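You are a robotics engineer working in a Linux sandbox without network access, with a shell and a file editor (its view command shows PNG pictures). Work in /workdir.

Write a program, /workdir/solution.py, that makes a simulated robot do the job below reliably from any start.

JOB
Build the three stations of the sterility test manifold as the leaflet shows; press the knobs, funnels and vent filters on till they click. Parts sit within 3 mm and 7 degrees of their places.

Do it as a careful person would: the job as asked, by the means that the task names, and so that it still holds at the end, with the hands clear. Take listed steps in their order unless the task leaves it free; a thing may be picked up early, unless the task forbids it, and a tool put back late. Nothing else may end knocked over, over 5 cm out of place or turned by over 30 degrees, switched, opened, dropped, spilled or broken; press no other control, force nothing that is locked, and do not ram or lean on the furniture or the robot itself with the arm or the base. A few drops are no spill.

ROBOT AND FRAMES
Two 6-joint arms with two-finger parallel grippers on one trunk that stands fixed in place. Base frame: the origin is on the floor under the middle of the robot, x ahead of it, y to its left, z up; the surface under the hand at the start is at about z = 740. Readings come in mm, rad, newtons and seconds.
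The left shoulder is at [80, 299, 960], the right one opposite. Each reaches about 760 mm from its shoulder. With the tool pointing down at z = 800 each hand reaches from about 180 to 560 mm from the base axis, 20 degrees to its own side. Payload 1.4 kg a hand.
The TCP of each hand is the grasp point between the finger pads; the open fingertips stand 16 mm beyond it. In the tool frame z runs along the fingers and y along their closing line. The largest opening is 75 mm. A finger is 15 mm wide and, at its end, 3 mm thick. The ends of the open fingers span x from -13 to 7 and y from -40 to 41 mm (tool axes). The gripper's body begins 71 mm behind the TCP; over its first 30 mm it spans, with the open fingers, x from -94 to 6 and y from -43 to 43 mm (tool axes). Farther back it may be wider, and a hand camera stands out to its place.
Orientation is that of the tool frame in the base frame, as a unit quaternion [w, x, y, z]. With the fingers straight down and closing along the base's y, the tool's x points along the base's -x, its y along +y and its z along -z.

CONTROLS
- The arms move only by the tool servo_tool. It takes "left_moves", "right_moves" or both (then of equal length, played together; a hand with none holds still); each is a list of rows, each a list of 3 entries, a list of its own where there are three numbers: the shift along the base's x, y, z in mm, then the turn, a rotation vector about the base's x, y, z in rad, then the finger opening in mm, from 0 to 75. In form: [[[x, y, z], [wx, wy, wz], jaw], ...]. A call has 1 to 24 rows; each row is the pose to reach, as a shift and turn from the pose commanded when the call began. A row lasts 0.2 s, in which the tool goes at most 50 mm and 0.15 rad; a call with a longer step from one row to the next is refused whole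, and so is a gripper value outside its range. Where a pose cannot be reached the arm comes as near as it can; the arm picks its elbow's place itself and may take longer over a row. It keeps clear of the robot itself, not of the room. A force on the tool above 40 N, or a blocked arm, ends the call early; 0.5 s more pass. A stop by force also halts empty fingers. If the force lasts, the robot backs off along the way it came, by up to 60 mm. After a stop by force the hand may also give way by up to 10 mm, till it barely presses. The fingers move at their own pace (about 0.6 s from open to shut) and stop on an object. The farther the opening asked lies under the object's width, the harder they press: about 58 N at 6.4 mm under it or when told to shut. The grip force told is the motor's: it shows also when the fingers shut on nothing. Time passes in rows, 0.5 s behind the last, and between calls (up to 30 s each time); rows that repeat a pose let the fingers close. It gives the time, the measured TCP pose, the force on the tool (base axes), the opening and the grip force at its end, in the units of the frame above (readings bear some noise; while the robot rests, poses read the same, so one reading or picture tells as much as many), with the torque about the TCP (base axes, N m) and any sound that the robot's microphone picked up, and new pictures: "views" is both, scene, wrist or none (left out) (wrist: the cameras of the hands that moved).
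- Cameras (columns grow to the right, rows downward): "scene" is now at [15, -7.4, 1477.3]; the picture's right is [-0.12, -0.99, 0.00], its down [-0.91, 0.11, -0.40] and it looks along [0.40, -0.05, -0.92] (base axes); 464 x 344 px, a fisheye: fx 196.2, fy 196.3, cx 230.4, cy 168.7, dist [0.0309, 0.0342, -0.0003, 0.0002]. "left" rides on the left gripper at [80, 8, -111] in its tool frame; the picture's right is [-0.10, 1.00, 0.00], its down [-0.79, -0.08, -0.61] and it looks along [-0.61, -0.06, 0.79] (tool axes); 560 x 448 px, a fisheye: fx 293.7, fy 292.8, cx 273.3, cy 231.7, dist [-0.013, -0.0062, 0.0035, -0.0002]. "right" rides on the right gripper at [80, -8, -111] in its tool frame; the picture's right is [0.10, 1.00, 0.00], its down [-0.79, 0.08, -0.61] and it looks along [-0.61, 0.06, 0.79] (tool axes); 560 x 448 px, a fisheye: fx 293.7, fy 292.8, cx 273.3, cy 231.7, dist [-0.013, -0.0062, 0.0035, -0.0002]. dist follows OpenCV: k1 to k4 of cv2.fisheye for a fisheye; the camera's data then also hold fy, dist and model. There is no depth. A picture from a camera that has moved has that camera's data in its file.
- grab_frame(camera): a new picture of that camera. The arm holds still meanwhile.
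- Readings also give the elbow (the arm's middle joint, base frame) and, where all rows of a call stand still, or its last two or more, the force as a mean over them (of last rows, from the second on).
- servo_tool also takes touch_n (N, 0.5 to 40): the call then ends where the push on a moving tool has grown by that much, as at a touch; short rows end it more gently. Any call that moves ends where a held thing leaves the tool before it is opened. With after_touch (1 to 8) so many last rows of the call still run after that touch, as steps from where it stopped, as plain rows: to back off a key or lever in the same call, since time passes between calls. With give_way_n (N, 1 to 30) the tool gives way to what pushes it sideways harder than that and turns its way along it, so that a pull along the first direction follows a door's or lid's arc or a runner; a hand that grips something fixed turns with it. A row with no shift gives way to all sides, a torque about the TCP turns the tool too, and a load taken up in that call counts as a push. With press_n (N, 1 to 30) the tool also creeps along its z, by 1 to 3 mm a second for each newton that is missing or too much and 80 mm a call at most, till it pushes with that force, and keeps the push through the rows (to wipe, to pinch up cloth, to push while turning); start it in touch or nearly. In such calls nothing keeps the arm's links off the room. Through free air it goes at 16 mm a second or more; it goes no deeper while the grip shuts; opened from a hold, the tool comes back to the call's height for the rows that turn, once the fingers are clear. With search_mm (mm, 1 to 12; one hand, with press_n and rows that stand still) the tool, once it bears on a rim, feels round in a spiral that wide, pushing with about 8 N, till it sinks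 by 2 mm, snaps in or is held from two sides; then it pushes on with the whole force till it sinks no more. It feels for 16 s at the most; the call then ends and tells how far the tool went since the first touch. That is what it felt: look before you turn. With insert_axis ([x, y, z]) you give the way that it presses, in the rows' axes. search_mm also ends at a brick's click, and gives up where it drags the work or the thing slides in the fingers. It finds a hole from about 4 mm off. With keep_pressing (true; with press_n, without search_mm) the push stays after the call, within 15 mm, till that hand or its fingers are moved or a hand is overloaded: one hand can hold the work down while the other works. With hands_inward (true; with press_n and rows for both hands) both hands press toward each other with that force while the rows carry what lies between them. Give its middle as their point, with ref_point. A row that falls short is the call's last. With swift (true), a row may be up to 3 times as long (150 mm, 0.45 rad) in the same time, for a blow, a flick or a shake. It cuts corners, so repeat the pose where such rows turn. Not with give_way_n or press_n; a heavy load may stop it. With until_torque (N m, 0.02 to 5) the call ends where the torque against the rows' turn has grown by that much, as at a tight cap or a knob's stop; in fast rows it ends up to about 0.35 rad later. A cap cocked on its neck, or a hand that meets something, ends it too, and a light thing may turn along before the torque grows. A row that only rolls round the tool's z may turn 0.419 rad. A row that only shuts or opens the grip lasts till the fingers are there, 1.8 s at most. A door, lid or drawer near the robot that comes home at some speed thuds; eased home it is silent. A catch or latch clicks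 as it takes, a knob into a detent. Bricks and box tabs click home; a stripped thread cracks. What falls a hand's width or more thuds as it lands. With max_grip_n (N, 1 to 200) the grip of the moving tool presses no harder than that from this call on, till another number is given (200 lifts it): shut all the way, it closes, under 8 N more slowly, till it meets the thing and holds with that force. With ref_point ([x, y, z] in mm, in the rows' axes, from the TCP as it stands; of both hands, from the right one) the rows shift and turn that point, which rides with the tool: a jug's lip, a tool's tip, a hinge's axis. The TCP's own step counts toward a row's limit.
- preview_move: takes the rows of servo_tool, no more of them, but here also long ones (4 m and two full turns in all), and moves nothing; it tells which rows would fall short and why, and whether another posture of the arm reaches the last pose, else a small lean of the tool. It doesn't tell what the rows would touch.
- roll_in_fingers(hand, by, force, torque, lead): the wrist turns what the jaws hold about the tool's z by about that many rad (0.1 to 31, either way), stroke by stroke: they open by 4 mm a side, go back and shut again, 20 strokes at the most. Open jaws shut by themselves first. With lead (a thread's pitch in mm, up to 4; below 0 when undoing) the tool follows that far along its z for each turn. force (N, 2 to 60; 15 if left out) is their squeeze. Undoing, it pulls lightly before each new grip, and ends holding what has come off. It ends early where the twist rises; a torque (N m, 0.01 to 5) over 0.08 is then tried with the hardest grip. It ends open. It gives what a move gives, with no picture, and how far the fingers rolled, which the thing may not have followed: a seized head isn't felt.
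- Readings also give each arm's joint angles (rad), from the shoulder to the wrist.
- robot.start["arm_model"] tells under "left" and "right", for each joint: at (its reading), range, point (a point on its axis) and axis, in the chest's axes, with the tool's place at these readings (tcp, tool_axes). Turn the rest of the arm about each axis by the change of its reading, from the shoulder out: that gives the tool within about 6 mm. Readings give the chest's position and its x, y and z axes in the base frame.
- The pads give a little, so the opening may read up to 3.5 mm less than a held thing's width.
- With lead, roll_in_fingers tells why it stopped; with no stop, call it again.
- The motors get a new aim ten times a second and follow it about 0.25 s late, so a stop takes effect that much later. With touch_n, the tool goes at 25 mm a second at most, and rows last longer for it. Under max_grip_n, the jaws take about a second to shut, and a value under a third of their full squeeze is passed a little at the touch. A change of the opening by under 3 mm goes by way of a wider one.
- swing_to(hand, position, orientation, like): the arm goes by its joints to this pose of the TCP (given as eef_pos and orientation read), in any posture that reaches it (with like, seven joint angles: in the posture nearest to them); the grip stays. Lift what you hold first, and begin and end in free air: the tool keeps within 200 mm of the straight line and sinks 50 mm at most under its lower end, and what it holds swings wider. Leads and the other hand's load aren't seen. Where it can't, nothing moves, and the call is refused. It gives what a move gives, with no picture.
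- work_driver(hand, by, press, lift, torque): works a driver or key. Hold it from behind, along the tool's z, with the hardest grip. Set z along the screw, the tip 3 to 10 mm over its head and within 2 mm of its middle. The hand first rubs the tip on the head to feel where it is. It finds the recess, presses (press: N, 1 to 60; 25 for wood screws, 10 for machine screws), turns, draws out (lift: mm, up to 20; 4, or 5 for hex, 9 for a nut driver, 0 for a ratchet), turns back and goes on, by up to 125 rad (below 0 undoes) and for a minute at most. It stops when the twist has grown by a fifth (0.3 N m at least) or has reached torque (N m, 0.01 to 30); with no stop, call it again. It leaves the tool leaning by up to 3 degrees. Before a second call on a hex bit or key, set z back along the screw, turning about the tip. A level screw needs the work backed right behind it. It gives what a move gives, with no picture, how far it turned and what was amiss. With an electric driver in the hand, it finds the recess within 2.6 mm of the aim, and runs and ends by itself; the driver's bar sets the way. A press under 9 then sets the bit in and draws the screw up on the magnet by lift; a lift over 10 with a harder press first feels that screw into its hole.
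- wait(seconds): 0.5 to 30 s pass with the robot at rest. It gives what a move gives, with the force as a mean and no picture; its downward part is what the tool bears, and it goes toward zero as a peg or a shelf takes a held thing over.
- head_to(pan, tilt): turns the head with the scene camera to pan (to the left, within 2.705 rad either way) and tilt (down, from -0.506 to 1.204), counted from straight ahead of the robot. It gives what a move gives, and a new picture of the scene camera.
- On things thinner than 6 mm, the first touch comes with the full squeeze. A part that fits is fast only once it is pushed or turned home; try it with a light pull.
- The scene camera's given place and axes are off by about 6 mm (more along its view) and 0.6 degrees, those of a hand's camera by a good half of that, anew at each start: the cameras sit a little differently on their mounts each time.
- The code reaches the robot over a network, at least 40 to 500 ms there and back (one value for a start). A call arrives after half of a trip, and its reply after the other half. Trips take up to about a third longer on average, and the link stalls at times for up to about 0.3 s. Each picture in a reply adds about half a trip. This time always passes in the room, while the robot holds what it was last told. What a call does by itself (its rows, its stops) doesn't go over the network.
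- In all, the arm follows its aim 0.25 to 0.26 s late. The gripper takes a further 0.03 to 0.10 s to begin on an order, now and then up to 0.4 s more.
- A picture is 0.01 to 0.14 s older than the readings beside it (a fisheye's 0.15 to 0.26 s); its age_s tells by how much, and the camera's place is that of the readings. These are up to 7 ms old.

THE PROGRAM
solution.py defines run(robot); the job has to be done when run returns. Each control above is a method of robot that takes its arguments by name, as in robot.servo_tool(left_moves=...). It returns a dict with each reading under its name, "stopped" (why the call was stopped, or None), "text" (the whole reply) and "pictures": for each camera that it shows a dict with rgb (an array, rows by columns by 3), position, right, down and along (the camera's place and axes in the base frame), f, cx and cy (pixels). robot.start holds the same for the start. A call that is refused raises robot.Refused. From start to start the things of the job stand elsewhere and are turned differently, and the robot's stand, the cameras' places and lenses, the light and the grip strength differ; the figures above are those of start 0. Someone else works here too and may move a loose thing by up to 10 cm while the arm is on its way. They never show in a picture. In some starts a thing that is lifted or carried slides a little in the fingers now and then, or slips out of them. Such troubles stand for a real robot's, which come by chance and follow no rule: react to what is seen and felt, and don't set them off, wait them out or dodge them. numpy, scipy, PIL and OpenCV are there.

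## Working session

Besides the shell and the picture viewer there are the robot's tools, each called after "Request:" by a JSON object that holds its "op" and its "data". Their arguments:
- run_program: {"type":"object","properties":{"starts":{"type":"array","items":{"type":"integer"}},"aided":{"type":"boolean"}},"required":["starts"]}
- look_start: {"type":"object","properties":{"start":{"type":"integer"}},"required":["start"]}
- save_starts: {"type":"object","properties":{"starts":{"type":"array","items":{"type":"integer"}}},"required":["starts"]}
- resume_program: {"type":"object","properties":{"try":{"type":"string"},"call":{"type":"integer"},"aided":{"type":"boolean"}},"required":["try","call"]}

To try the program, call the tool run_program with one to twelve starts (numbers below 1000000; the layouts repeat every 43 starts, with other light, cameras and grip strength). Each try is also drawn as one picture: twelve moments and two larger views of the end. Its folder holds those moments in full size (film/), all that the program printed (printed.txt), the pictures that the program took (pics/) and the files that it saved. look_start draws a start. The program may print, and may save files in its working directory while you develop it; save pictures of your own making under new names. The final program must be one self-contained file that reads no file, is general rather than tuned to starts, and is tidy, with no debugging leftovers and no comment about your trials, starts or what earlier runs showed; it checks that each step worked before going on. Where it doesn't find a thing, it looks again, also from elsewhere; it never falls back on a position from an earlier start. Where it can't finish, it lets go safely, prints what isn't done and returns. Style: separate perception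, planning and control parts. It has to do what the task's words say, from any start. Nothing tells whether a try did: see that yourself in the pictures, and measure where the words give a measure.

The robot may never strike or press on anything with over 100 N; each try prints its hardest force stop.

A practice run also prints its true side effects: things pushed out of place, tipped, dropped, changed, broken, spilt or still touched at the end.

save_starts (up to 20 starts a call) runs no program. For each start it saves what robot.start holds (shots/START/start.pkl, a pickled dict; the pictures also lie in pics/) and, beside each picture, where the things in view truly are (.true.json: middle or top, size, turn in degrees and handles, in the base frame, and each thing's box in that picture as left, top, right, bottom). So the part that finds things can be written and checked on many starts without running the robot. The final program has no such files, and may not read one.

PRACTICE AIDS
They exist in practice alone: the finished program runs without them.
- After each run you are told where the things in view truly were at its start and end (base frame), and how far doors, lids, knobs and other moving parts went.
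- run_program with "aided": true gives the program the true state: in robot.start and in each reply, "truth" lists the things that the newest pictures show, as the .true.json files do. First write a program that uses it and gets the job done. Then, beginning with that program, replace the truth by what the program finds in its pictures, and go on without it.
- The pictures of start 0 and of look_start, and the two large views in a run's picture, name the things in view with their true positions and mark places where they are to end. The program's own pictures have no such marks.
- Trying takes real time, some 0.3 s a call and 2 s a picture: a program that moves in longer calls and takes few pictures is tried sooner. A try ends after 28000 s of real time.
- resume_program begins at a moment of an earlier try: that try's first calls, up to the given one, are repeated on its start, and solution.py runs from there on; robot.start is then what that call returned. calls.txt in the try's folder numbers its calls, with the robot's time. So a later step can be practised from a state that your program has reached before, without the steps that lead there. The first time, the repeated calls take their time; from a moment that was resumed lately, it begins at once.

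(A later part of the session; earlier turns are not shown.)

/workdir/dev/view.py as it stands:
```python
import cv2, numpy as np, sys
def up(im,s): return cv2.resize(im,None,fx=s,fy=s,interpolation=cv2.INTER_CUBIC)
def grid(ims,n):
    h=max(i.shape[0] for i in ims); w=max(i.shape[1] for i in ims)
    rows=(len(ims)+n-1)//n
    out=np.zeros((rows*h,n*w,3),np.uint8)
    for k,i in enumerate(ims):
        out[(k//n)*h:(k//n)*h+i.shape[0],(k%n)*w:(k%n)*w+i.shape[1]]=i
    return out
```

```bash
cd /workdir/dev; cat src/g_plan.py src/h_control.py
```

```text
# ======================================================================================
# Planning: grasps and paths
# ======================================================================================

LEANS = np.arange(-180, 180, 7.5) * DEG
TURNS = np.array([pose(rot(angle * UP)) for angle in np.arange(0, 360, 12) * DEG])
APPROACH = 45.0
ROBOT = Body(Shape(tubes=[(0, 0, 0, 1600, 70, 0), (60, 300, 0, 1000, 85, 0), (60, -300, 0, 1000, 85, 0)],
                   hulls=[box_hull((-400, -520, 0), (150, 520, 860))]), pose())


def hand_balls(opening):
    """Balls (x, y, z, radius) in the tool frame that fill the fingers, the gripper and its camera."""
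    balls = [(x, y, -93, 23) for x in (-72, -44, -16) for y in (-22, 22)]
    balls += [(-44, 0, -130, 38), (-44, 0, -175, 45), (35, 0, -122, 18), (84, 0, -116, 25)]
    for z, radius, back, count in ((14.4, 1.6, -6, 3), (8, 1.8, -10, 4), (0, 2.5, -15, 4), (-12, 3.6, -21, 4),
                                   (-25, 6, -27, 3), (-41, 9, -35, 3), (-59, 12, -45, 3)):
        balls += [(x, side * (opening / 2 + radius), z, radius)
                  for x in np.linspace(back, 6.3 - radius, count) for side in (-1, 1)]
    return np.array(balls)


def load_balls(kind, grip):
    """Balls in the tool frame that fill a held part."""
    balls = []
    for _, _, z0, z1, outer, _ in kind.shape.tubes:
        radius = min(outer, (z1 - z0) / 2, 8)
        balls += [(*apply(grip, ((outer - radius) * np.cos(a), (outer - radius) * np.sin(a), z)), radius)
                  for a in np.arange(0, 6.2, 20 / outer) for z in {z0 + radius, z1 - radius}]
    return np.array(balls)


def clearance(poses, balls, obstacles):
    """For each tool pose, how far the balls stay from the table and the obstacles, up to 30 mm."""
    centres = poses[:, None, :3, 3] + balls[:, :3] @ poses[:, :3, :3].transpose(0, 2, 1)
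    gaps = np.minimum((centres[..., 2] - TABLE - balls[:, 3]).min(1), 30)
    extent = norm(balls[:, :3]) + balls[:, 3]
    for body in obstacles:
        away = body.distance(poses[:, :3, 3])
        for group in (extent < 45, (extent >= 45) & (extent < 110), extent >= 110):
            near = np.flatnonzero(away - extent[group].max() < gaps)
            if len(near):
                gap = body.distance(centres[np.ix_(near, group)]) - balls[group, 3]
                gaps[near] = np.minimum(gaps[near], gap.min(1))
    return gaps


def opening_for(kind):
    return 2 * kind.radius + 13


def grasp(kind, lean):
    """The tool's pose in a part's frame, with the fingers leaning by an angle from the part's axis."""
    height = kind.middle + (kind.hold - kind.middle) * np.clip(2 * np.cos(lean), -1, 1)
    return pose(facing(0, lean), height * UP) @ pose(None, (1 - 3 * np.sin(2 * lean), 0, -11))


def backed_off(poses, distance):
    """Tool poses drawn back upward in the plane between the fingers."""
    closing, moved = poses[..., :3, 1], poses.copy()
    moved[..., :3, 3] += distance * unit(UP - closing[..., 2:] * closing)
    return moved


def rate_poses(arm, poses, opening, obstacles, raised=0.0):
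    """A cost for taking or leaving a part with the tool at each pose; infinite where it cannot be done."""
    shape, poses = poses.shape[:-2], poses.reshape(-1, 4, 4)
    joints = arm.solve_roughly(poses)
    leeway = np.minimum(arm.leeway(joints), arm.leeway(arm.solve_roughly(backed_off(poses, APPROACH))))
    slant = np.arccos(np.clip(-poses[:, 2, 2], -1, 1))
    costs = (3 * np.exp(-np.maximum(leeway, 0) / 0.15) + 0.25 * joints[:, 5] ** 2 + (slant / (40 * DEG)) ** 4
             + 3 * poses[:, 2, 1] ** 2)
    costs[(leeway < 0.05) | (slant > 70 * DEG)] = np.inf
    balls = hand_balls(opening)
    for distance, weight in ((raised, 1.5), (raised + 8, 5), (APPROACH, 2)):
        alive = np.flatnonzero(costs < np.inf)
        if len(alive):
            gaps = clearance(backed_off(poses[alive], distance), balls, obstacles)
            costs[alive] += np.where(gaps < 0.5, np.inf, weight * np.exp(-np.maximum(gaps, 0) / 5))
    return costs.reshape(shape)


def poses_around(part, grasps):
    """The tool poses for each grasp, turned to every side round the part's axis."""
    return pose(turn_onto(UP, part.axis), part.place) @ TURNS @ np.array(grasps)[:, None]


def find_path(arm, start, end, balls, obstacles):
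    """Joint waypoints from start to end that rise as far as it takes to stay clear."""
    def raised(joints, height):
        tool = shifted(arm.as_read(joints), max(0, height - arm.as_read(joints)[2, 3]) * UP)
        inward = unit((arm.links[0] - tool[:3, 3]) * [1, 1, 0])
        tries = arm.solve_as_read(np.array([shifted(tool, pull * inward) for pull in (0, 15, 30, 60, 90, 130, -30, -60)]))
        return next((each for each in tries if arm.leeway(each) > 0.004), joints)

    best, lowest = (-np.inf, None), min(arm.as_read(joints)[2, 3] for joints in (start, end))
    midway = arm.solve_as_read(pose(facing(0, 15 * DEG), arm.links[0] + (380, 0, 0)))
    midway[0] = (start[0] + end[0]) / 2
    for detour, rise in itertools.product(([], [midway]), (0, 30, 60, 90, 120, 160, 200)):
        way = np.array([start, raised(start, lowest + rise), *detour, raised(end, lowest + rise), end])
        steps = np.vstack([np.linspace(a, b, int(np.abs(b - a).max() / 0.04) + 2) for a, b in zip(way, way[1:])])
        poses = np.array([arm.tool(joints) for joints in steps])
        gaps = clearance(poses, balls, obstacles)
        gone = np.r_[0, np.cumsum(norm(np.diff(poses[:, :3, 3], axis=0)))]
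        wanted = np.minimum(22, np.minimum(gaps[0] + 0.1 * gone, gaps[-1] + 0.1 * (gone[-1] - gone)) - 3)
        spare = (gaps - wanted).min()
        if spare >= 0:
            return way
        if spare > best[0] + 1:
            best = (spare, way)
    note("no clear path", best[0])  #D
    return best[1]


@dataclass
class Transfer:
    """A way to take a part to a goal: the arm, and the tool's poses at both ends."""
    cost: float = np.inf
    arm: Arm = None
    part: Part = None
    take: np.ndarray = None
    goal: Part = None
    put: np.ndarray = None


def cheapest(transfers):
    return min([Transfer(), *transfers], key=lambda transfer: transfer.cost)


class Planner:
    """Chooses how to get parts to their seats."""

    def __init__(self, world):
        self.world = world

    def obstacles(self, without=None):
        return [ROBOT] + [body for body in self.world.things() if body is not without]

    def best_sides(self, arm, part, grasps, without, raised=0.0, near=None):
        """For each grasp, the cost and the tool pose of the best side from which to come at a part."""
        poses = poses_around(part, grasps)
        costs = rate_poses(arm, poses, opening_for(part.kind), self.obstacles(without), raised)
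        if near is not None:
            costs += 2 * np.minimum(norm(arm.solve_roughly(backed_off(poses, APPROACH)) - near), 1)
        return costs.min(1), poses[np.arange(len(grasps)), costs.argmin(1)]

    def direct(self, parts, goals, arms, near=None):
        """The best way to take one of the parts to one of the goals in one grasp."""
        grasps, found = [grasp(parts[0].kind, lean) for lean in LEANS], []
        for arm in arms:
            takes = [self.best_sides(arm, part, grasps, part, near=near) for part in parts]
            usable = np.flatnonzero(np.min([costs for costs, _ in takes], axis=0) < np.inf)
            for goal in goals if len(usable) else []:
                put_costs, puts = self.best_sides(arm, goal, [grasps[k] for k in usable], parts[0] if len(parts) == 1 else None, 5)
                for part, (costs, poses) in zip(parts, takes):
                    total = costs[usable] + 1.5 * put_costs + 0.5 * ((LEANS[usable] - 15 * DEG) / (30 * DEG)).clip(-2, 2) ** 2
                    k = total.argmin()
                    found.append(Transfer(total[k], arm, part, poses[usable[k]], goal, puts[k]))
        return cheapest(found)

    def placing(self, arm, grip, goals, near=None):
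        """The best way to bring a part that is already held to one of the goals."""
        sides = [self.best_sides(arm, goal, [inv(grip)], None, 5, near) for goal in goals]
        return cheapest(Transfer(costs[0], arm, goal=goal, put=poses[0]) for goal, (costs, poses) in zip(goals, sides))
# ======================================================================================
# Control: one hand
# ======================================================================================


class Setback(Exception):
    """A step did not work out."""


class Hand:
    """Moves one arm by joint waypoints. The joints are springs with friction, so it pushes by aiming beyond."""

    STIFFNESS = np.array([80, 80, 80, 10, 10, 10]) * 1000.0
    FRICTION = np.array([3.0, 6.5, 6.0, 3.0, 5.0, 3.5]) / 1000

    def __init__(self, robot, name):
        self.robot, self.name, self.arm = robot, name, Arm(name)
        self.read(robot.start)
        self.aim, self.jaw = self.joints.copy(), 75.0
        self.droop = np.zeros(6)
        self.held, self.grip = None, None

    @property
    def tool(self):
        return self.arm.tool(self.joints)

    def read(self, reply):
        joints = np.delete(reply[f"{self.name}_joint angles"], 2)
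        finer = self.arm.solve_as_read(pose(self.arm.as_read(joints)[:3, :3], reply[f"{self.name}_eef_pos"]))
        self.joints = finer if np.abs(finer - joints).max() < 0.02 else joints
        self.width = reply[f"{self.name}_grip_width"]

    def look(self):
        view = View(self.robot.grab_frame(camera=self.name)["pictures"][self.name])
        view.arm, view.joints, view.pose = self.arm, self.joints, self.tool @ self.arm.camera
        view.screens = [Body(gripper_shapes(self.arm.side, self.width)[1], inv(self.arm.camera))]
        if self.held:
            view.screens.append(Body(self.held.shape, inv(self.arm.camera) @ self.grip))
        keep_view(view, self)  #D
        return view

    def send(self, aims, **options):
        """Plays joint aims as rows and returns all that the robot said."""
        aims, said = list(aims), ""
        while aims:
            start, rows, last = self.arm.as_read(self.aim), [], np.zeros(6)
            for aim in aims[:24]:
                twist = twist_between(start, self.arm.as_read(aim))
                if rows and norm(twist[3:] - last[3:]) > 0.148:
                    break
                rows.append([twist[:3].tolist(), twist[3:].tolist(), float(self.jaw)])
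                last = twist
            reply = self.robot.servo_tool(**{f"{self.name}_moves": rows}, **options)
            dump("move", self.name, self.joints, self.aim, aims[:len(rows)], self.droop.copy())  #D
            self.read(reply)
            dump("moved", self.joints)  #D
            self.aim, aims, said = aims[len(rows) - 1], aims[len(rows):], said + reply["text"]
            if reply["stopped"] or any("out of reach" in key for key in reply):
                self.aim = self.joints.copy()
                raise Setback(f"the {self.name} arm stopped: {reply['stopped'] or 'out of reach'}")
        return said

    def follow(self, waypoints, speed=1.0, rest=1):
        """Goes through joint waypoints, easing in and out; speed is a share of the top speed."""
        way = np.array([self.aim, *map(self.arm.within_limits, waypoints)])
        way = np.vstack([np.linspace(a, b, int(np.abs(b - a).max() / 0.1) + 2) for a, b in zip(way, way[1:])])
        poses = [self.arm.as_read(joints) for joints in way]
        twists = np.array([twist_between(a, b) for a, b in zip(poses, poses[1:])])
        gone = np.r_[0, np.cumsum(np.maximum(norm(twists[:, :3]) / 46, norm(twists[:, 3:]) / 0.13) + 1e-9)]
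        share = np.linspace(0, 1, int(1.5 * gone[-1] / speed) + 2)[1:]
        share -= 0.5 * np.sin(2 * np.pi * share) / (2 * np.pi)
        aims = np.array([np.interp(share * gone[-1], gone, column) for column in way.T]).T
        return self.send([*aims, *[aims[-1]] * rest])

    def lead(self, start, end):
        """How far beyond its end a joint move must be aimed to get there."""
        return self.droop + self.FRICTION * np.tanh((end - start) / 0.002)

    def slide(self, goal, speed=0.3, free=True):
        """Takes the true tool straight to a pose."""
        start, twist = self.tool, twist_between(self.tool, goal)
        way = [self.joints] + [self.arm.solve(nudged(start, share * twist))
                               for share in np.linspace(0, 1, int(norm(twist[:3]) / 8) + 2)[1:]]
        said = self.follow([end + self.lead(self.joints, end) for end in way[1:]], speed)
        if free:
            self.droop += 0.3 * np.clip(way[-1] - self.joints, -0.01, 0.01)
        return said

    def settle(self, goal, tolerance, tries=4):
        """Works the last millimetres of position out against the joints' friction."""
        for _ in range(tries):
            miss = goal[:3, 3] - self.tool[:3, 3]
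            note("   settle", miss)  #D
            if norm(miss * [1, 1, 0.5]) < tolerance:
                break
            self.follow([self.arm.solve_as_read(shifted(self.arm.as_read(self.aim), np.clip(1.2 * miss, -4, 4)))])
        return goal[:3, 3] - self.tool[:3, 3]

    def bearing(self, force, point):
        """The joint aims with which the hand, as it stands, pushes with a force at a point."""
        return self.joints + self.droop + force @ self.arm.jacobian(self.joints, point)[:3] / self.STIFFNESS

    def force(self):
        """The force with which the hand pushes, from how far the joints are held off their aims."""
        torques = (self.aim - self.droop - self.joints) * self.STIFFNESS
        weights = 1 / (self.FRICTION * self.STIFFNESS + 150)
        slopes = self.arm.jacobian(self.joints, apply(self.tool, (0, 0, 15)))[:3].T
        return np.linalg.lstsq(slopes * weights[:, None], torques * weights, rcond=None)[0]

    def set_jaw(self, opening, **options):
        self.jaw = float(np.clip(opening, 0, 75))
        return self.send([self.aim] * 2, **options)
```

```bash
cd /workdir/dev; cat src/i_job.py devkit.py lib.py build.py lay.py
```

```text
# ======================================================================================
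# Control: the job
# ======================================================================================


def wobble(shift, tilt, axis=UP):
    """Covariance of a round part's pose; its turn about its own axis does not matter."""
    covariance = spread(shift, 0)
    covariance[3:, 3:] = tilt ** 2 * (np.eye(3) - np.outer(axis, axis))
    return covariance


def aligned(tool, part, goal):
    """The tool pose that puts a part, held as it is, onto the goal with the least turn."""
    return shifted(turned(tool, turn_onto(part.axis, goal.axis), part.place), goal.place - part.place)


class Job:
    """Mounts the parts in the leaflet's order."""

    def __init__(self, robot):
        self.robot = robot
        self.hands = {name: Hand(robot, name) for name in SIDE}
        self.world = World([hand.arm for hand in self.hands.values()])
        self.planner = Planner(self.world)

    def travel(self, hand, goal):
        for other in self.hands.values():
            if other is not hand:
                self.park(other)
        self.route(hand, hand.arm.solve(goal))

    def route(self, hand, end):
        balls = hand_balls(max(hand.jaw, hand.width))
        if hand.held:
            balls = np.vstack([balls, load_balls(hand.held, hand.grip)])
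        way = find_path(hand.arm, hand.joints, end, balls, self.planner.obstacles())
        hand.follow(way[1:] + hand.droop, 0.7 if hand.held else 1.0)

    def park(self, hand):
        side = hand.arm.side
        end = hand.arm.solve_as_read(pose(facing(side * 50 * DEG, 0), (270, side * 540, 980)))
        if np.abs(hand.joints - end).max() > 0.1:
            self.route(hand, end)

    def fit_camera(self, hand):
        """Finds how the hand's camera sits from where it sees the fingers."""
        view = hand.look()
        view.pose, view.screens = hand.arm.camera, []
        fingers = Body(gripper_shapes(hand.arm.side, hand.width)[0], pose())
        fit = Fit(view, spread(3, 0.3 * DEG), [view], [fingers]).search()
        note("fingers", hand.name, round(fit.score, 2), tw(twist_between(fit.prior, view.pose)))  #D
        if fit.score > 0.45:
            hand.arm.camera = view.pose
        return fit.score > 0.45

    def fit_part(self, view, part, shift, tilt):
        fit = Fit(part, wobble(shift, tilt, part.axis), [view], [part], self.world.things()).search()
        note(f"part pic {view.number} score {fit.score:.2f} n {fit.count} tilt {part.tilt / DEG:.1f}", part.place, tw(twist_between(fit.prior, part.pose)))  #D
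        if part.tilt < 3 * DEG:
            part.pose = turned(part.pose, turn_onto(part.axis, UP), part.centre)
            fit = Fit(part, wobble(2, 0.3 * DEG), [view], [part], self.world.things()).refine((1.2, 0.8))
        return fit.score > 0.3

    def fit_held(self, hand, view, slip=1.0):
        """Finds the held part in the view, and with that how it sits in the fingers."""
        part, axes = Part(hand.held, hand.tool @ hand.grip), np.kron(np.eye(2), hand.tool[:3, :3])
        lever = np.eye(6)
        lever[:3, 3:] = np.cross(np.eye(3), -part.kind.hold * part.axis).T
        covariance = lever @ axes @ spread((slip, 0.4, slip), np.array([0.7, 2 * slip, 0.7]) * DEG) @ (lever @ axes).T
        screen = view.screens.pop()
        fit = Fit(part, covariance, [view], [part], self.world.built()).search()
        note(f"held pic {view.number} score {fit.score:.2f} n {fit.count} in tool", tw(axes.T @ twist_between(fit.prior, part.pose)), "sd", tw(np.sqrt(np.diag(fit.covariance))))  #D
        hand.grip = inv(hand.tool) @ part.pose
        view.screens.append(Body(screen.shape, inv(hand.arm.camera) @ hand.grip))
        return part

    def pick(self, transfer, goals):
        hand, part = self.hands[transfer.arm.name], transfer.part
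        hand.jaw = opening_for(part.kind)
        for _ in range(3):
            self.travel(hand, backed_off(transfer.take, APPROACH))
            view = hand.look()
            if not self.fit_part(view, part, (6, 6, 4), 6 * DEG):
                raise Setback(f"the {part.kind.name} is not where it was")
            transfer = self.planner.direct([part], goals, [hand.arm], hand.joints)
            if transfer.cost == np.inf:
                raise Setback(f"the {part.kind.name} cannot be taken as planned")
            if np.abs(hand.arm.solve(backed_off(transfer.take, APPROACH)) - hand.joints).max() < 0.3:
                break
        held = inv(transfer.take) @ part.pose
        hand.slide(backed_off(transfer.take, 32), 0.6)
        hand.slide(backed_off(transfer.take, 1))
        view = hand.look()
        self.fit_part(view, part, 1.5, 1 * DEG)
        take = aligned(transfer.take, Part(part.kind, transfer.take @ held), part)
        hand.settle(take, 1.2)
        hand.set_jaw(0)
        note("closed", hand.width, 2 * part.kind.radius)  #D
        if not -5 < hand.width - 2 * part.kind.radius < 2:
            hand.set_jaw(opening_for(part.kind))
            hand.slide(backed_off(hand.tool, APPROACH))
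            raise Setback(f"the {part.kind.name} was not gripped")
        grip = Part(part.kind, inv(hand.tool) @ part.pose)
        centred = turned(grip.pose, turn_onto(grip.axis, grip.axis * [1, 0, 1]), grip.centre)
        hand.held, hand.grip = part.kind, shifted(centred, grip.centre * [0, -1, 0])
        self.world.loose.remove(part)
        hand.slide(shifted(hand.tool, 35 * UP), 0.4)
        self.fit_held(hand, hand.look(), 2)
        return hand

    def sight(self, hand, station):
        """Takes a picture over a seat and returns the held part and the part as it should end up."""
        view, kind = hand.look(), hand.held
        if not (self.world.register(view) or self.world.register(view, 8)):
            note("MANIFOLD NOT FOUND")  #D
        part, goal = self.fit_held(hand, view), self.world.seated(kind, station)
        if kind in SITS_ON:
            built = self.world.built()
            support = built[1 + self.world.mounted.index((SITS_ON[kind], station))]
            fit = Fit(support, wobble((0.7, 0.7, 0.5), 0.5 * DEG), [view], [support], built).search()
            note(f"support score {fit.score:.2f} n {fit.count}", tw(twist_between(fit.prior, support.pose)))  #D
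            goal.pose = support.pose @ inv(fit.prior) @ goal.pose
        return part, goal

    def mount(self, hand, stations):
        kind = hand.held
        goals = [self.world.seated(kind, station) for station in stations]
        transfer = self.planner.placing(hand.arm, hand.grip, goals)
        if transfer.cost == np.inf:
            raise Setback("no way to the seat")
        station = stations[goals.index(transfer.goal)]
        self.travel(hand, shifted(transfer.put, (kind.depth + 28) * UP))
        part, goal = self.sight(hand, station)
        for attempt in range(4):
            for turn in range(4):
                over = shifted(aligned(hand.tool, part, goal), (kind.depth + 4) * UP)
                if turn == 0 and attempt == 0:
                    hand.slide(shifted(over, 12 * UP), 0.5)
                    hand.slide(over)
                hand.settle(over, 0.6)
                part, goal = self.sight(hand, station)
                note("  hover off", part.place - goal.place - kind.depth * UP, "tilt", round(angle_between(part.axis, goal.axis) / DEG, 1))  #D
                if norm((part.place - goal.place)[:2]) < 0.7:
                    break
            height = lambda: (hand.tool @ hand.grip)[2, 3] - goal.place[2]
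            hand.slide(shifted(hand.tool, (kind.depth - 5 - height()) * UP), 0.06, free=False)
            note("  entered to", round(height(), 1), "of", kind.depth, "force", hand.force(), "off", (hand.tool @ hand.grip)[:2, 3] - goal.place[:2])  #D
            if height() > kind.depth - 2.5:
                tip = (hand.tool @ hand.grip)[:3, 3]
                pushes = [(0, 0, -4)] + [(2 * np.cos(a), 2 * np.sin(a), -4) for a in np.arange(9) * np.pi / 4] + [(0, 0, -4)]
                hand.follow([hand.bearing(np.array(push), tip) for push in pushes], 0.3)
                note("  wiggled to", round(height(), 1), "force", hand.force(), "off", (hand.tool @ hand.grip)[:2, 3] - goal.place[:2])  #D
            if height() < kind.depth - 2.5:
                break
            hand.follow([hand.joints + hand.droop], 0.5)
            part, goal = self.sight(hand, station)
            note("  on rim, off", part.place - goal.place - kind.depth * UP)  #D
            hand.slide(shifted(hand.tool, 8 * UP))
            part, goal = self.sight(hand, station)
        hand.slide(shifted(hand.tool, -height() * UP), 0.15, free=False)
        note("  slid to", round(height(), 1), "force", hand.force())  #D
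        for force in (6, 12, 18, 24, 30) if kind.clicks else (6,):
            said = hand.follow([hand.bearing(-force * UP, (hand.tool @ hand.grip)[:3, 3])], 0.4)
            note("  pressed", force, "to", round(height(), 1), "force", hand.force(), [l for l in said.split("\n") if "click" in l or "sound" in l or hand.name + "_ft" in l])  #D
            if "click" in said:
                break
        hand.follow([hand.joints + hand.droop], 0.6)
        hand.follow([hand.joints + hand.droop], 0.6)
        part, goal = self.sight(hand, station)  #D
        note("  seated off", part.place - goal.place, "tilt", round(angle_between(part.axis, goal.axis) / DEG, 1))  #D
        hand.set_jaw(2 * kind.radius + 10)
        hand.held = None
        self.world.mounted.append((kind, station))
        hand.slide(backed_off(hand.tool, APPROACH), 0.4)
        view = hand.look()
        self.world.register(view)
        built = self.world.built()
        fit = Fit(built[-1], wobble(1.5, 2 * DEG), [view], built[-1:], built).search()
        note(f"  CHECK pic {view.number} score {fit.score:.2f}", tw(twist_between(fit.prior, built[-1].pose)))  #D

    def run(self):
        dev_survey(self)  #D
        for kind in KINDS:
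            for _ in range(4):
                stations = [station for station in STATIONS if (kind, station) not in self.world.mounted
                            and (kind not in SITS_ON or (SITS_ON[kind], station) in self.world.mounted)]
                parts = [part for part in self.world.loose if part.kind is kind]
                if not stations or not parts or sum(k is kind for k, _ in self.world.mounted) >= DEV_COUNT:
                    break
                goals = [self.world.seated(kind, station) for station in stations]
                transfer = self.planner.direct(parts, goals, self.world.arms)
                note("=====", kind.name, transfer.cost, transfer.arm and (transfer.arm.name, transfer.part.place, transfer.arm.solve(transfer.take), "lean", round(angle_between(-transfer.put[:3, 2], UP) / DEG)))  #D
                if transfer.cost == np.inf:
                    break
                try:
                    self.mount(self.pick(transfer, goals), stations)
                except Setback as setback:
                    print(setback)
                    note("SETBACK", setback)  #D
                    if any(hand.held for hand in self.hands.values()):
                        return


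def run(robot):
    robot = Spy(robot)  #D
    Job(robot).run()
# dev helpers, exec'd into the solution's namespace
import os, sys, time, pickle, json
cv2.setNumThreads(1)
np.set_printoptions(precision=2,suppress=True,linewidth=220)
DEV=dict(t=0,calls=0,t0=time.time(),f=None,truth=[],log=None)
DEV_COUNT=1
def tw(t): return np.asarray(t)*[1,1,1,57.3,57.3,57.3]
def note(*a):
    if DEV['f']: print(f"[{DEV['calls']} {DEV['t']:.0f}s]",*a,file=DEV['f'],flush=True)
    elif DEV.get('talk'): print(*a)
def dump(*r):
    if DEV['log']: pickle.dump(r,DEV['log']);DEV['log'].flush()
def keep_view(view,hand): view.number=DEV['calls'];view.width=hand.width
View.number=-1;View.width=75
class Spy:
    def __init__(s,robot):
        s.r=robot;s.start=robot.start;s.Refused=robot.Refused
        DEV['f']=open('dbg.txt','w');DEV['log']=open('log.pkl','wb');s.take(robot.start)
    def take(s,d):
        for t in d.get('truth',[]):
            DEV['truth']=[o for o in DEV['truth'] if o['name']!=t['name'] or norm(np.subtract(o['centre'],t['centre']))>15]+[t]
    def __getattr__(s,n):
        def call(**kw):
            d=getattr(s.r,n)(**kw);DEV['calls']+=1;DEV['t']=d.get('t',DEV['t']);s.take(d)
            dump('call',DEV['calls'],n,kw,{k:v for k,v in d.items() if k!='pictures'},time.time()-DEV['t0'],time.process_time())
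            extra={k:v for k,v in d.items() if k not in s.start and 'mean' not in k and 'joints allow' not in k}
            if extra and n!='grab_frame': note('   EXTRA',extra)
            return d
        return call
def shape_name(sh): return next((k.name for k in KINDS if k.shape is sh),'manifold' if sh is MANIFOLD else next((n+' board' for n,b in BOARDS.items() if b is sh),'?'))
_search=Fit.search
def _logged(self,*a,**k):
    r=_search(self,*a,**k);v=self.views[0]
    dump('fit',dict(pic=v.number,hand=v.arm and v.arm.name,cam=v.pose,mount=v.arm and v.arm.camera,width=v.width,who=sys._getframe(1).f_code.co_name,score=self.score,count=self.count,prior=self.prior,cov=self.prior_covariance,joints=v.joints,
        bodies=[(shape_name(b.shape),b.pose) for b in self.bodies],others=[(shape_name(b.shape),b.pose) for b in self.others if b not in self.bodies],screens=[(shape_name(b.shape),b.pose) for b in v.screens]))
    return r
Fit.search=_logged
def truth_part(t):
    k=[k for k in KINDS if k.name==t['name']][0]
    return Part(k,pose(None,[*t['centre'][:2],t['centre'][2]-k.shape.tubes[:,3].max()/2]))
def dev_survey(job):
    w=job.world
    for h in job.hands.values(): job.park(h)
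    job.robot.head_to(pan=0,tilt=1.15)
    m=[t for t in DEV['truth'] if t['name']=='filter manifold'][-1]
    w.manifold.pose=pose(rot(m['yaw']*DEG*UP),[*m['centre'][:2],740]);c=w.manifold.place
    for h in job.hands.values():
        s=h.arm.side
        job.travel(h,pose(facing(0,0),(450,s*330,900)));job.fit_camera(h)
        az=np.arctan2(c[1]-300*s,c[0]-60)
        for dh,tl,back,z in ((0,10,170,190),(s*.9,20,70,160),(-s*.8,25,60,150)):
            job.travel(h,pose(facing(az+dh,tl*DEG),c+[-back*np.cos(az+dh),-back*np.sin(az+dh),z]))
            w.register(h.look())
    w.loose=[truth_part(t) for t in DEV['truth'] if t['name']!='filter manifold' and t['tilt']<20]
    note('loose',len(w.loose))
    if norm(c[:2]-[462,12])<20:
        w.boards=[Body(BOARDS[n],pose(None,(407.5,281*s,740))) for n,s in SIDE.items()]
        w.scenery=[Body(Shape(hulls=[box_hull((0,-212,0),(100,212,300))]),pose(rot([0,.45,0]),(594,0,740)))]
SURVEY=((280,470,950,10,-5),(280,150,950,-15,-5),(430,120,920,-20,10),(480,230,920,-95,0),(460,420,920,85,0),(450,400,900,5,15))
def survey_only(robot):
    robot=Spy(robot);job=Job(robot)
    for h in job.hands.values(): job.park(h)
    robot.head_to(pan=0,tilt=1.1)
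    for h in job.hands.values():
        s=h.arm.side
        for x,y,z,hd,tl in SURVEY:
            job.travel(h,pose(facing(s*hd*DEG,tl*DEG),(x,s*y,z)));v=h.look();dump('view',v.number,h.name,h.joints,h.width)
import glob,os
os.environ['OPENBLAS_NUM_THREADS']='1'
for _f in sorted(glob.glob('/workdir/dev/src/*.py')):
    exec(compile(open(_f).read(),_f,'exec'))
exec(open('/workdir/dev/devkit.py').read())
from view import up, grid
np.set_printoptions(precision=2,suppress=True,linewidth=220)
def snaps(run):
    L=pickle.load(open(f'/workdir/runs/{run}/log.pkl','rb'))
    return [dict(d,cam=list(d['pictures'])[0],P=list(d['pictures'].values())[0]) for k,d in L if k=='snap']
def draw(view,bodies,s=2,flip=True,crop=None,others=None,size=None,gamma=1):
    im=up((255*(view.rgb[:,:,::-1]/255.)**gamma).astype(np.uint8),s);allp=[]
    for b in bodies:
        o=Outline(view,b,bodies if others is None else others)
        if not len(o): continue
        o.find_edges(3);m,w=o.misses(0.8);allp.append(o.pixels)
        for p,k in zip(o.pixels,w):
            cv2.circle(im,tuple(np.round(((p+.5)*s-.5)*16).astype(int)),12 if s<5 else 20,(0,255,0) if k>.5 else (0,0,255),-1,cv2.LINE_AA,4)
    if crop is not None and allp:
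        p=np.vstack(allp) if crop=='all' else allp[0];c=(p.max(0)+p.min(0))/2*s;r=int(((p.max(0)-p.min(0)).max()/2+8)*s)
        im=cv2.getRectSubPix(im,(2*r,2*r),tuple(map(float,c)))
    if size: im=cv2.resize(im,(size,size*im.shape[0]//im.shape[1]),interpolation=cv2.INTER_AREA)
    return im[::-1,::-1].copy() if flip else im
def label(im,t): return cv2.putText(im,str(t),(4,16),0,.5,(0,255,255),1,cv2.LINE_AA)
def readlog(run):
    out=[]
    with open(f'/workdir/runs/{run}/log.pkl','rb') as f:
        while True:
            try: out.append(pickle.load(f))
            except Exception: return out
_PICS={}
def picmap(run):
    if run not in _PICS:
        fs=sorted([f for f in glob.glob(f'/workdir/runs/{run}/pics/*.png') if '/000_' not in f],key=lambda f:int(os.path.basename(f).split('_')[0]))
        _PICS[run]=dict(zip([r[1] for r in readlog(run) if r[0]=='call' and r[2] in ('grab_frame','head_to')],fs))
    return _PICS[run]
def load_pic(run,n):
    f=picmap(run)[n];P=json.load(open(f[:-4]+'.json'));P['rgb']=cv2.imread(f)[:,:,::-1];return P
def load_view(run,n):
    v=View(load_pic(run,n));v.number=n;return v
SHAPES={**{k.name:k.shape for k in KINDS},'manifold':MANIFOLD,**{n+' board':b for n,b in BOARDS.items()}}
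def restore(run,r):
    v=load_view(run,r['pic']);v.pose=r['cam']
    v.screens=[Body(SHAPES[n] if n!='?' else gripper_shapes(SIDE[r['hand']],r['width'])[1],p) for n,p in r['screens']]
    return v,[Body(SHAPES[n],p) for n,p in r['bodies'] if n!='?'],[Body(SHAPES[n],p) for n,p in r['others'] if n!='?']
SV=[1,4,6,8,12,15,16,17,18,20,23,27]
def all_truth(run):
    T=[]
    for r in readlog(run):
        if r[0]=='call':
            for t in r[4].get('truth',[]): T=[o for o in T if o['name']!=t['name'] or norm(np.subtract(o['centre'],t['centre']))>15]+[t]
    return T
import glob,sys,re
parts=[open(f).read().rstrip('\n') for f in sorted(glob.glob('/workdir/dev/src/*.py'))]
s='\n\n\n'.join(parts)+'\n'
if 'final' in sys.argv: s=''.join(l for l in s.splitlines(True) if not l.rstrip().endswith('#D'))
else: s=s.replace('import itertools','import os; os.environ["OPENBLAS_NUM_THREADS"]="1"; import itertools',1)+'\n\n'+open('/workdir/dev/devkit.py').read()+''.join(a+'\n' for a in sys.argv[1:])
compile(s,'s','exec');open('/workdir/solution.py','w').write(s);print(len(s.splitlines()),'lines')
import json, pickle, numpy as np, cv2
from view import *
def truth(s):
    out=[]
    for c in ('scene','left','right'):
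        for t in json.load(open(f'/workdir/shots/{s}/pics/000_{c}.true.json'))['things']:
            if not any(t['name']==o['name'] and t['centre']==o['centre'] for o in out): out.append(t)
    return out
if __name__=='__main__':
    col={'filter manifold':(128,128,128),'filter base':(255,0,0),'membrane disc':(0,160,0),'funnel lid':(200,0,200),'valve knob':(0,0,0),'filter funnel':(200,200,0),'vent filter':(0,180,255)}
    im=np.full((800,1400,3),255,np.uint8)
    P=lambda x,y:(int(700-y),int(780-x))
    for g in range(-700,701,100): cv2.line(im,P(0,g),P(800,g),(220,220,220)); cv2.putText(im,str(g),P(5,g),0,.4,(0,0,0))
    for g in range(0,801,100): cv2.line(im,P(g,-700),P(g,700),(220,220,220)); cv2.putText(im,str(g),P(g,690),0,.4,(0,0,0))
    for s in range(30):
        T=truth(s)
        d=pickle.load(open(f'/workdir/shots/{s}/start.pkl','rb'))
        m=[t for t in T if t['name']=='filter manifold']
        print(s,len(T),[(t['centre'],t['yaw'],t['size']) for t in m],d['head pan, tilt'],[(t['name'],t['tilt']) for t in T if t['tilt']>2],d['left_eef_pos'],d['right_eef_pos'])
        for t in T:
            if t['name'] not in col: print(t); continue
            cv2.circle(im,P(*t['centre'][:2]),5,col[t['name']],-1)
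    print({(t['name'],tuple(t['size'])) for s in range(30) for t in truth(s)})
    print({k for s in range(30) for t in truth(s) for k in t})
    cv2.imwrite('../v/a.png',im)
```

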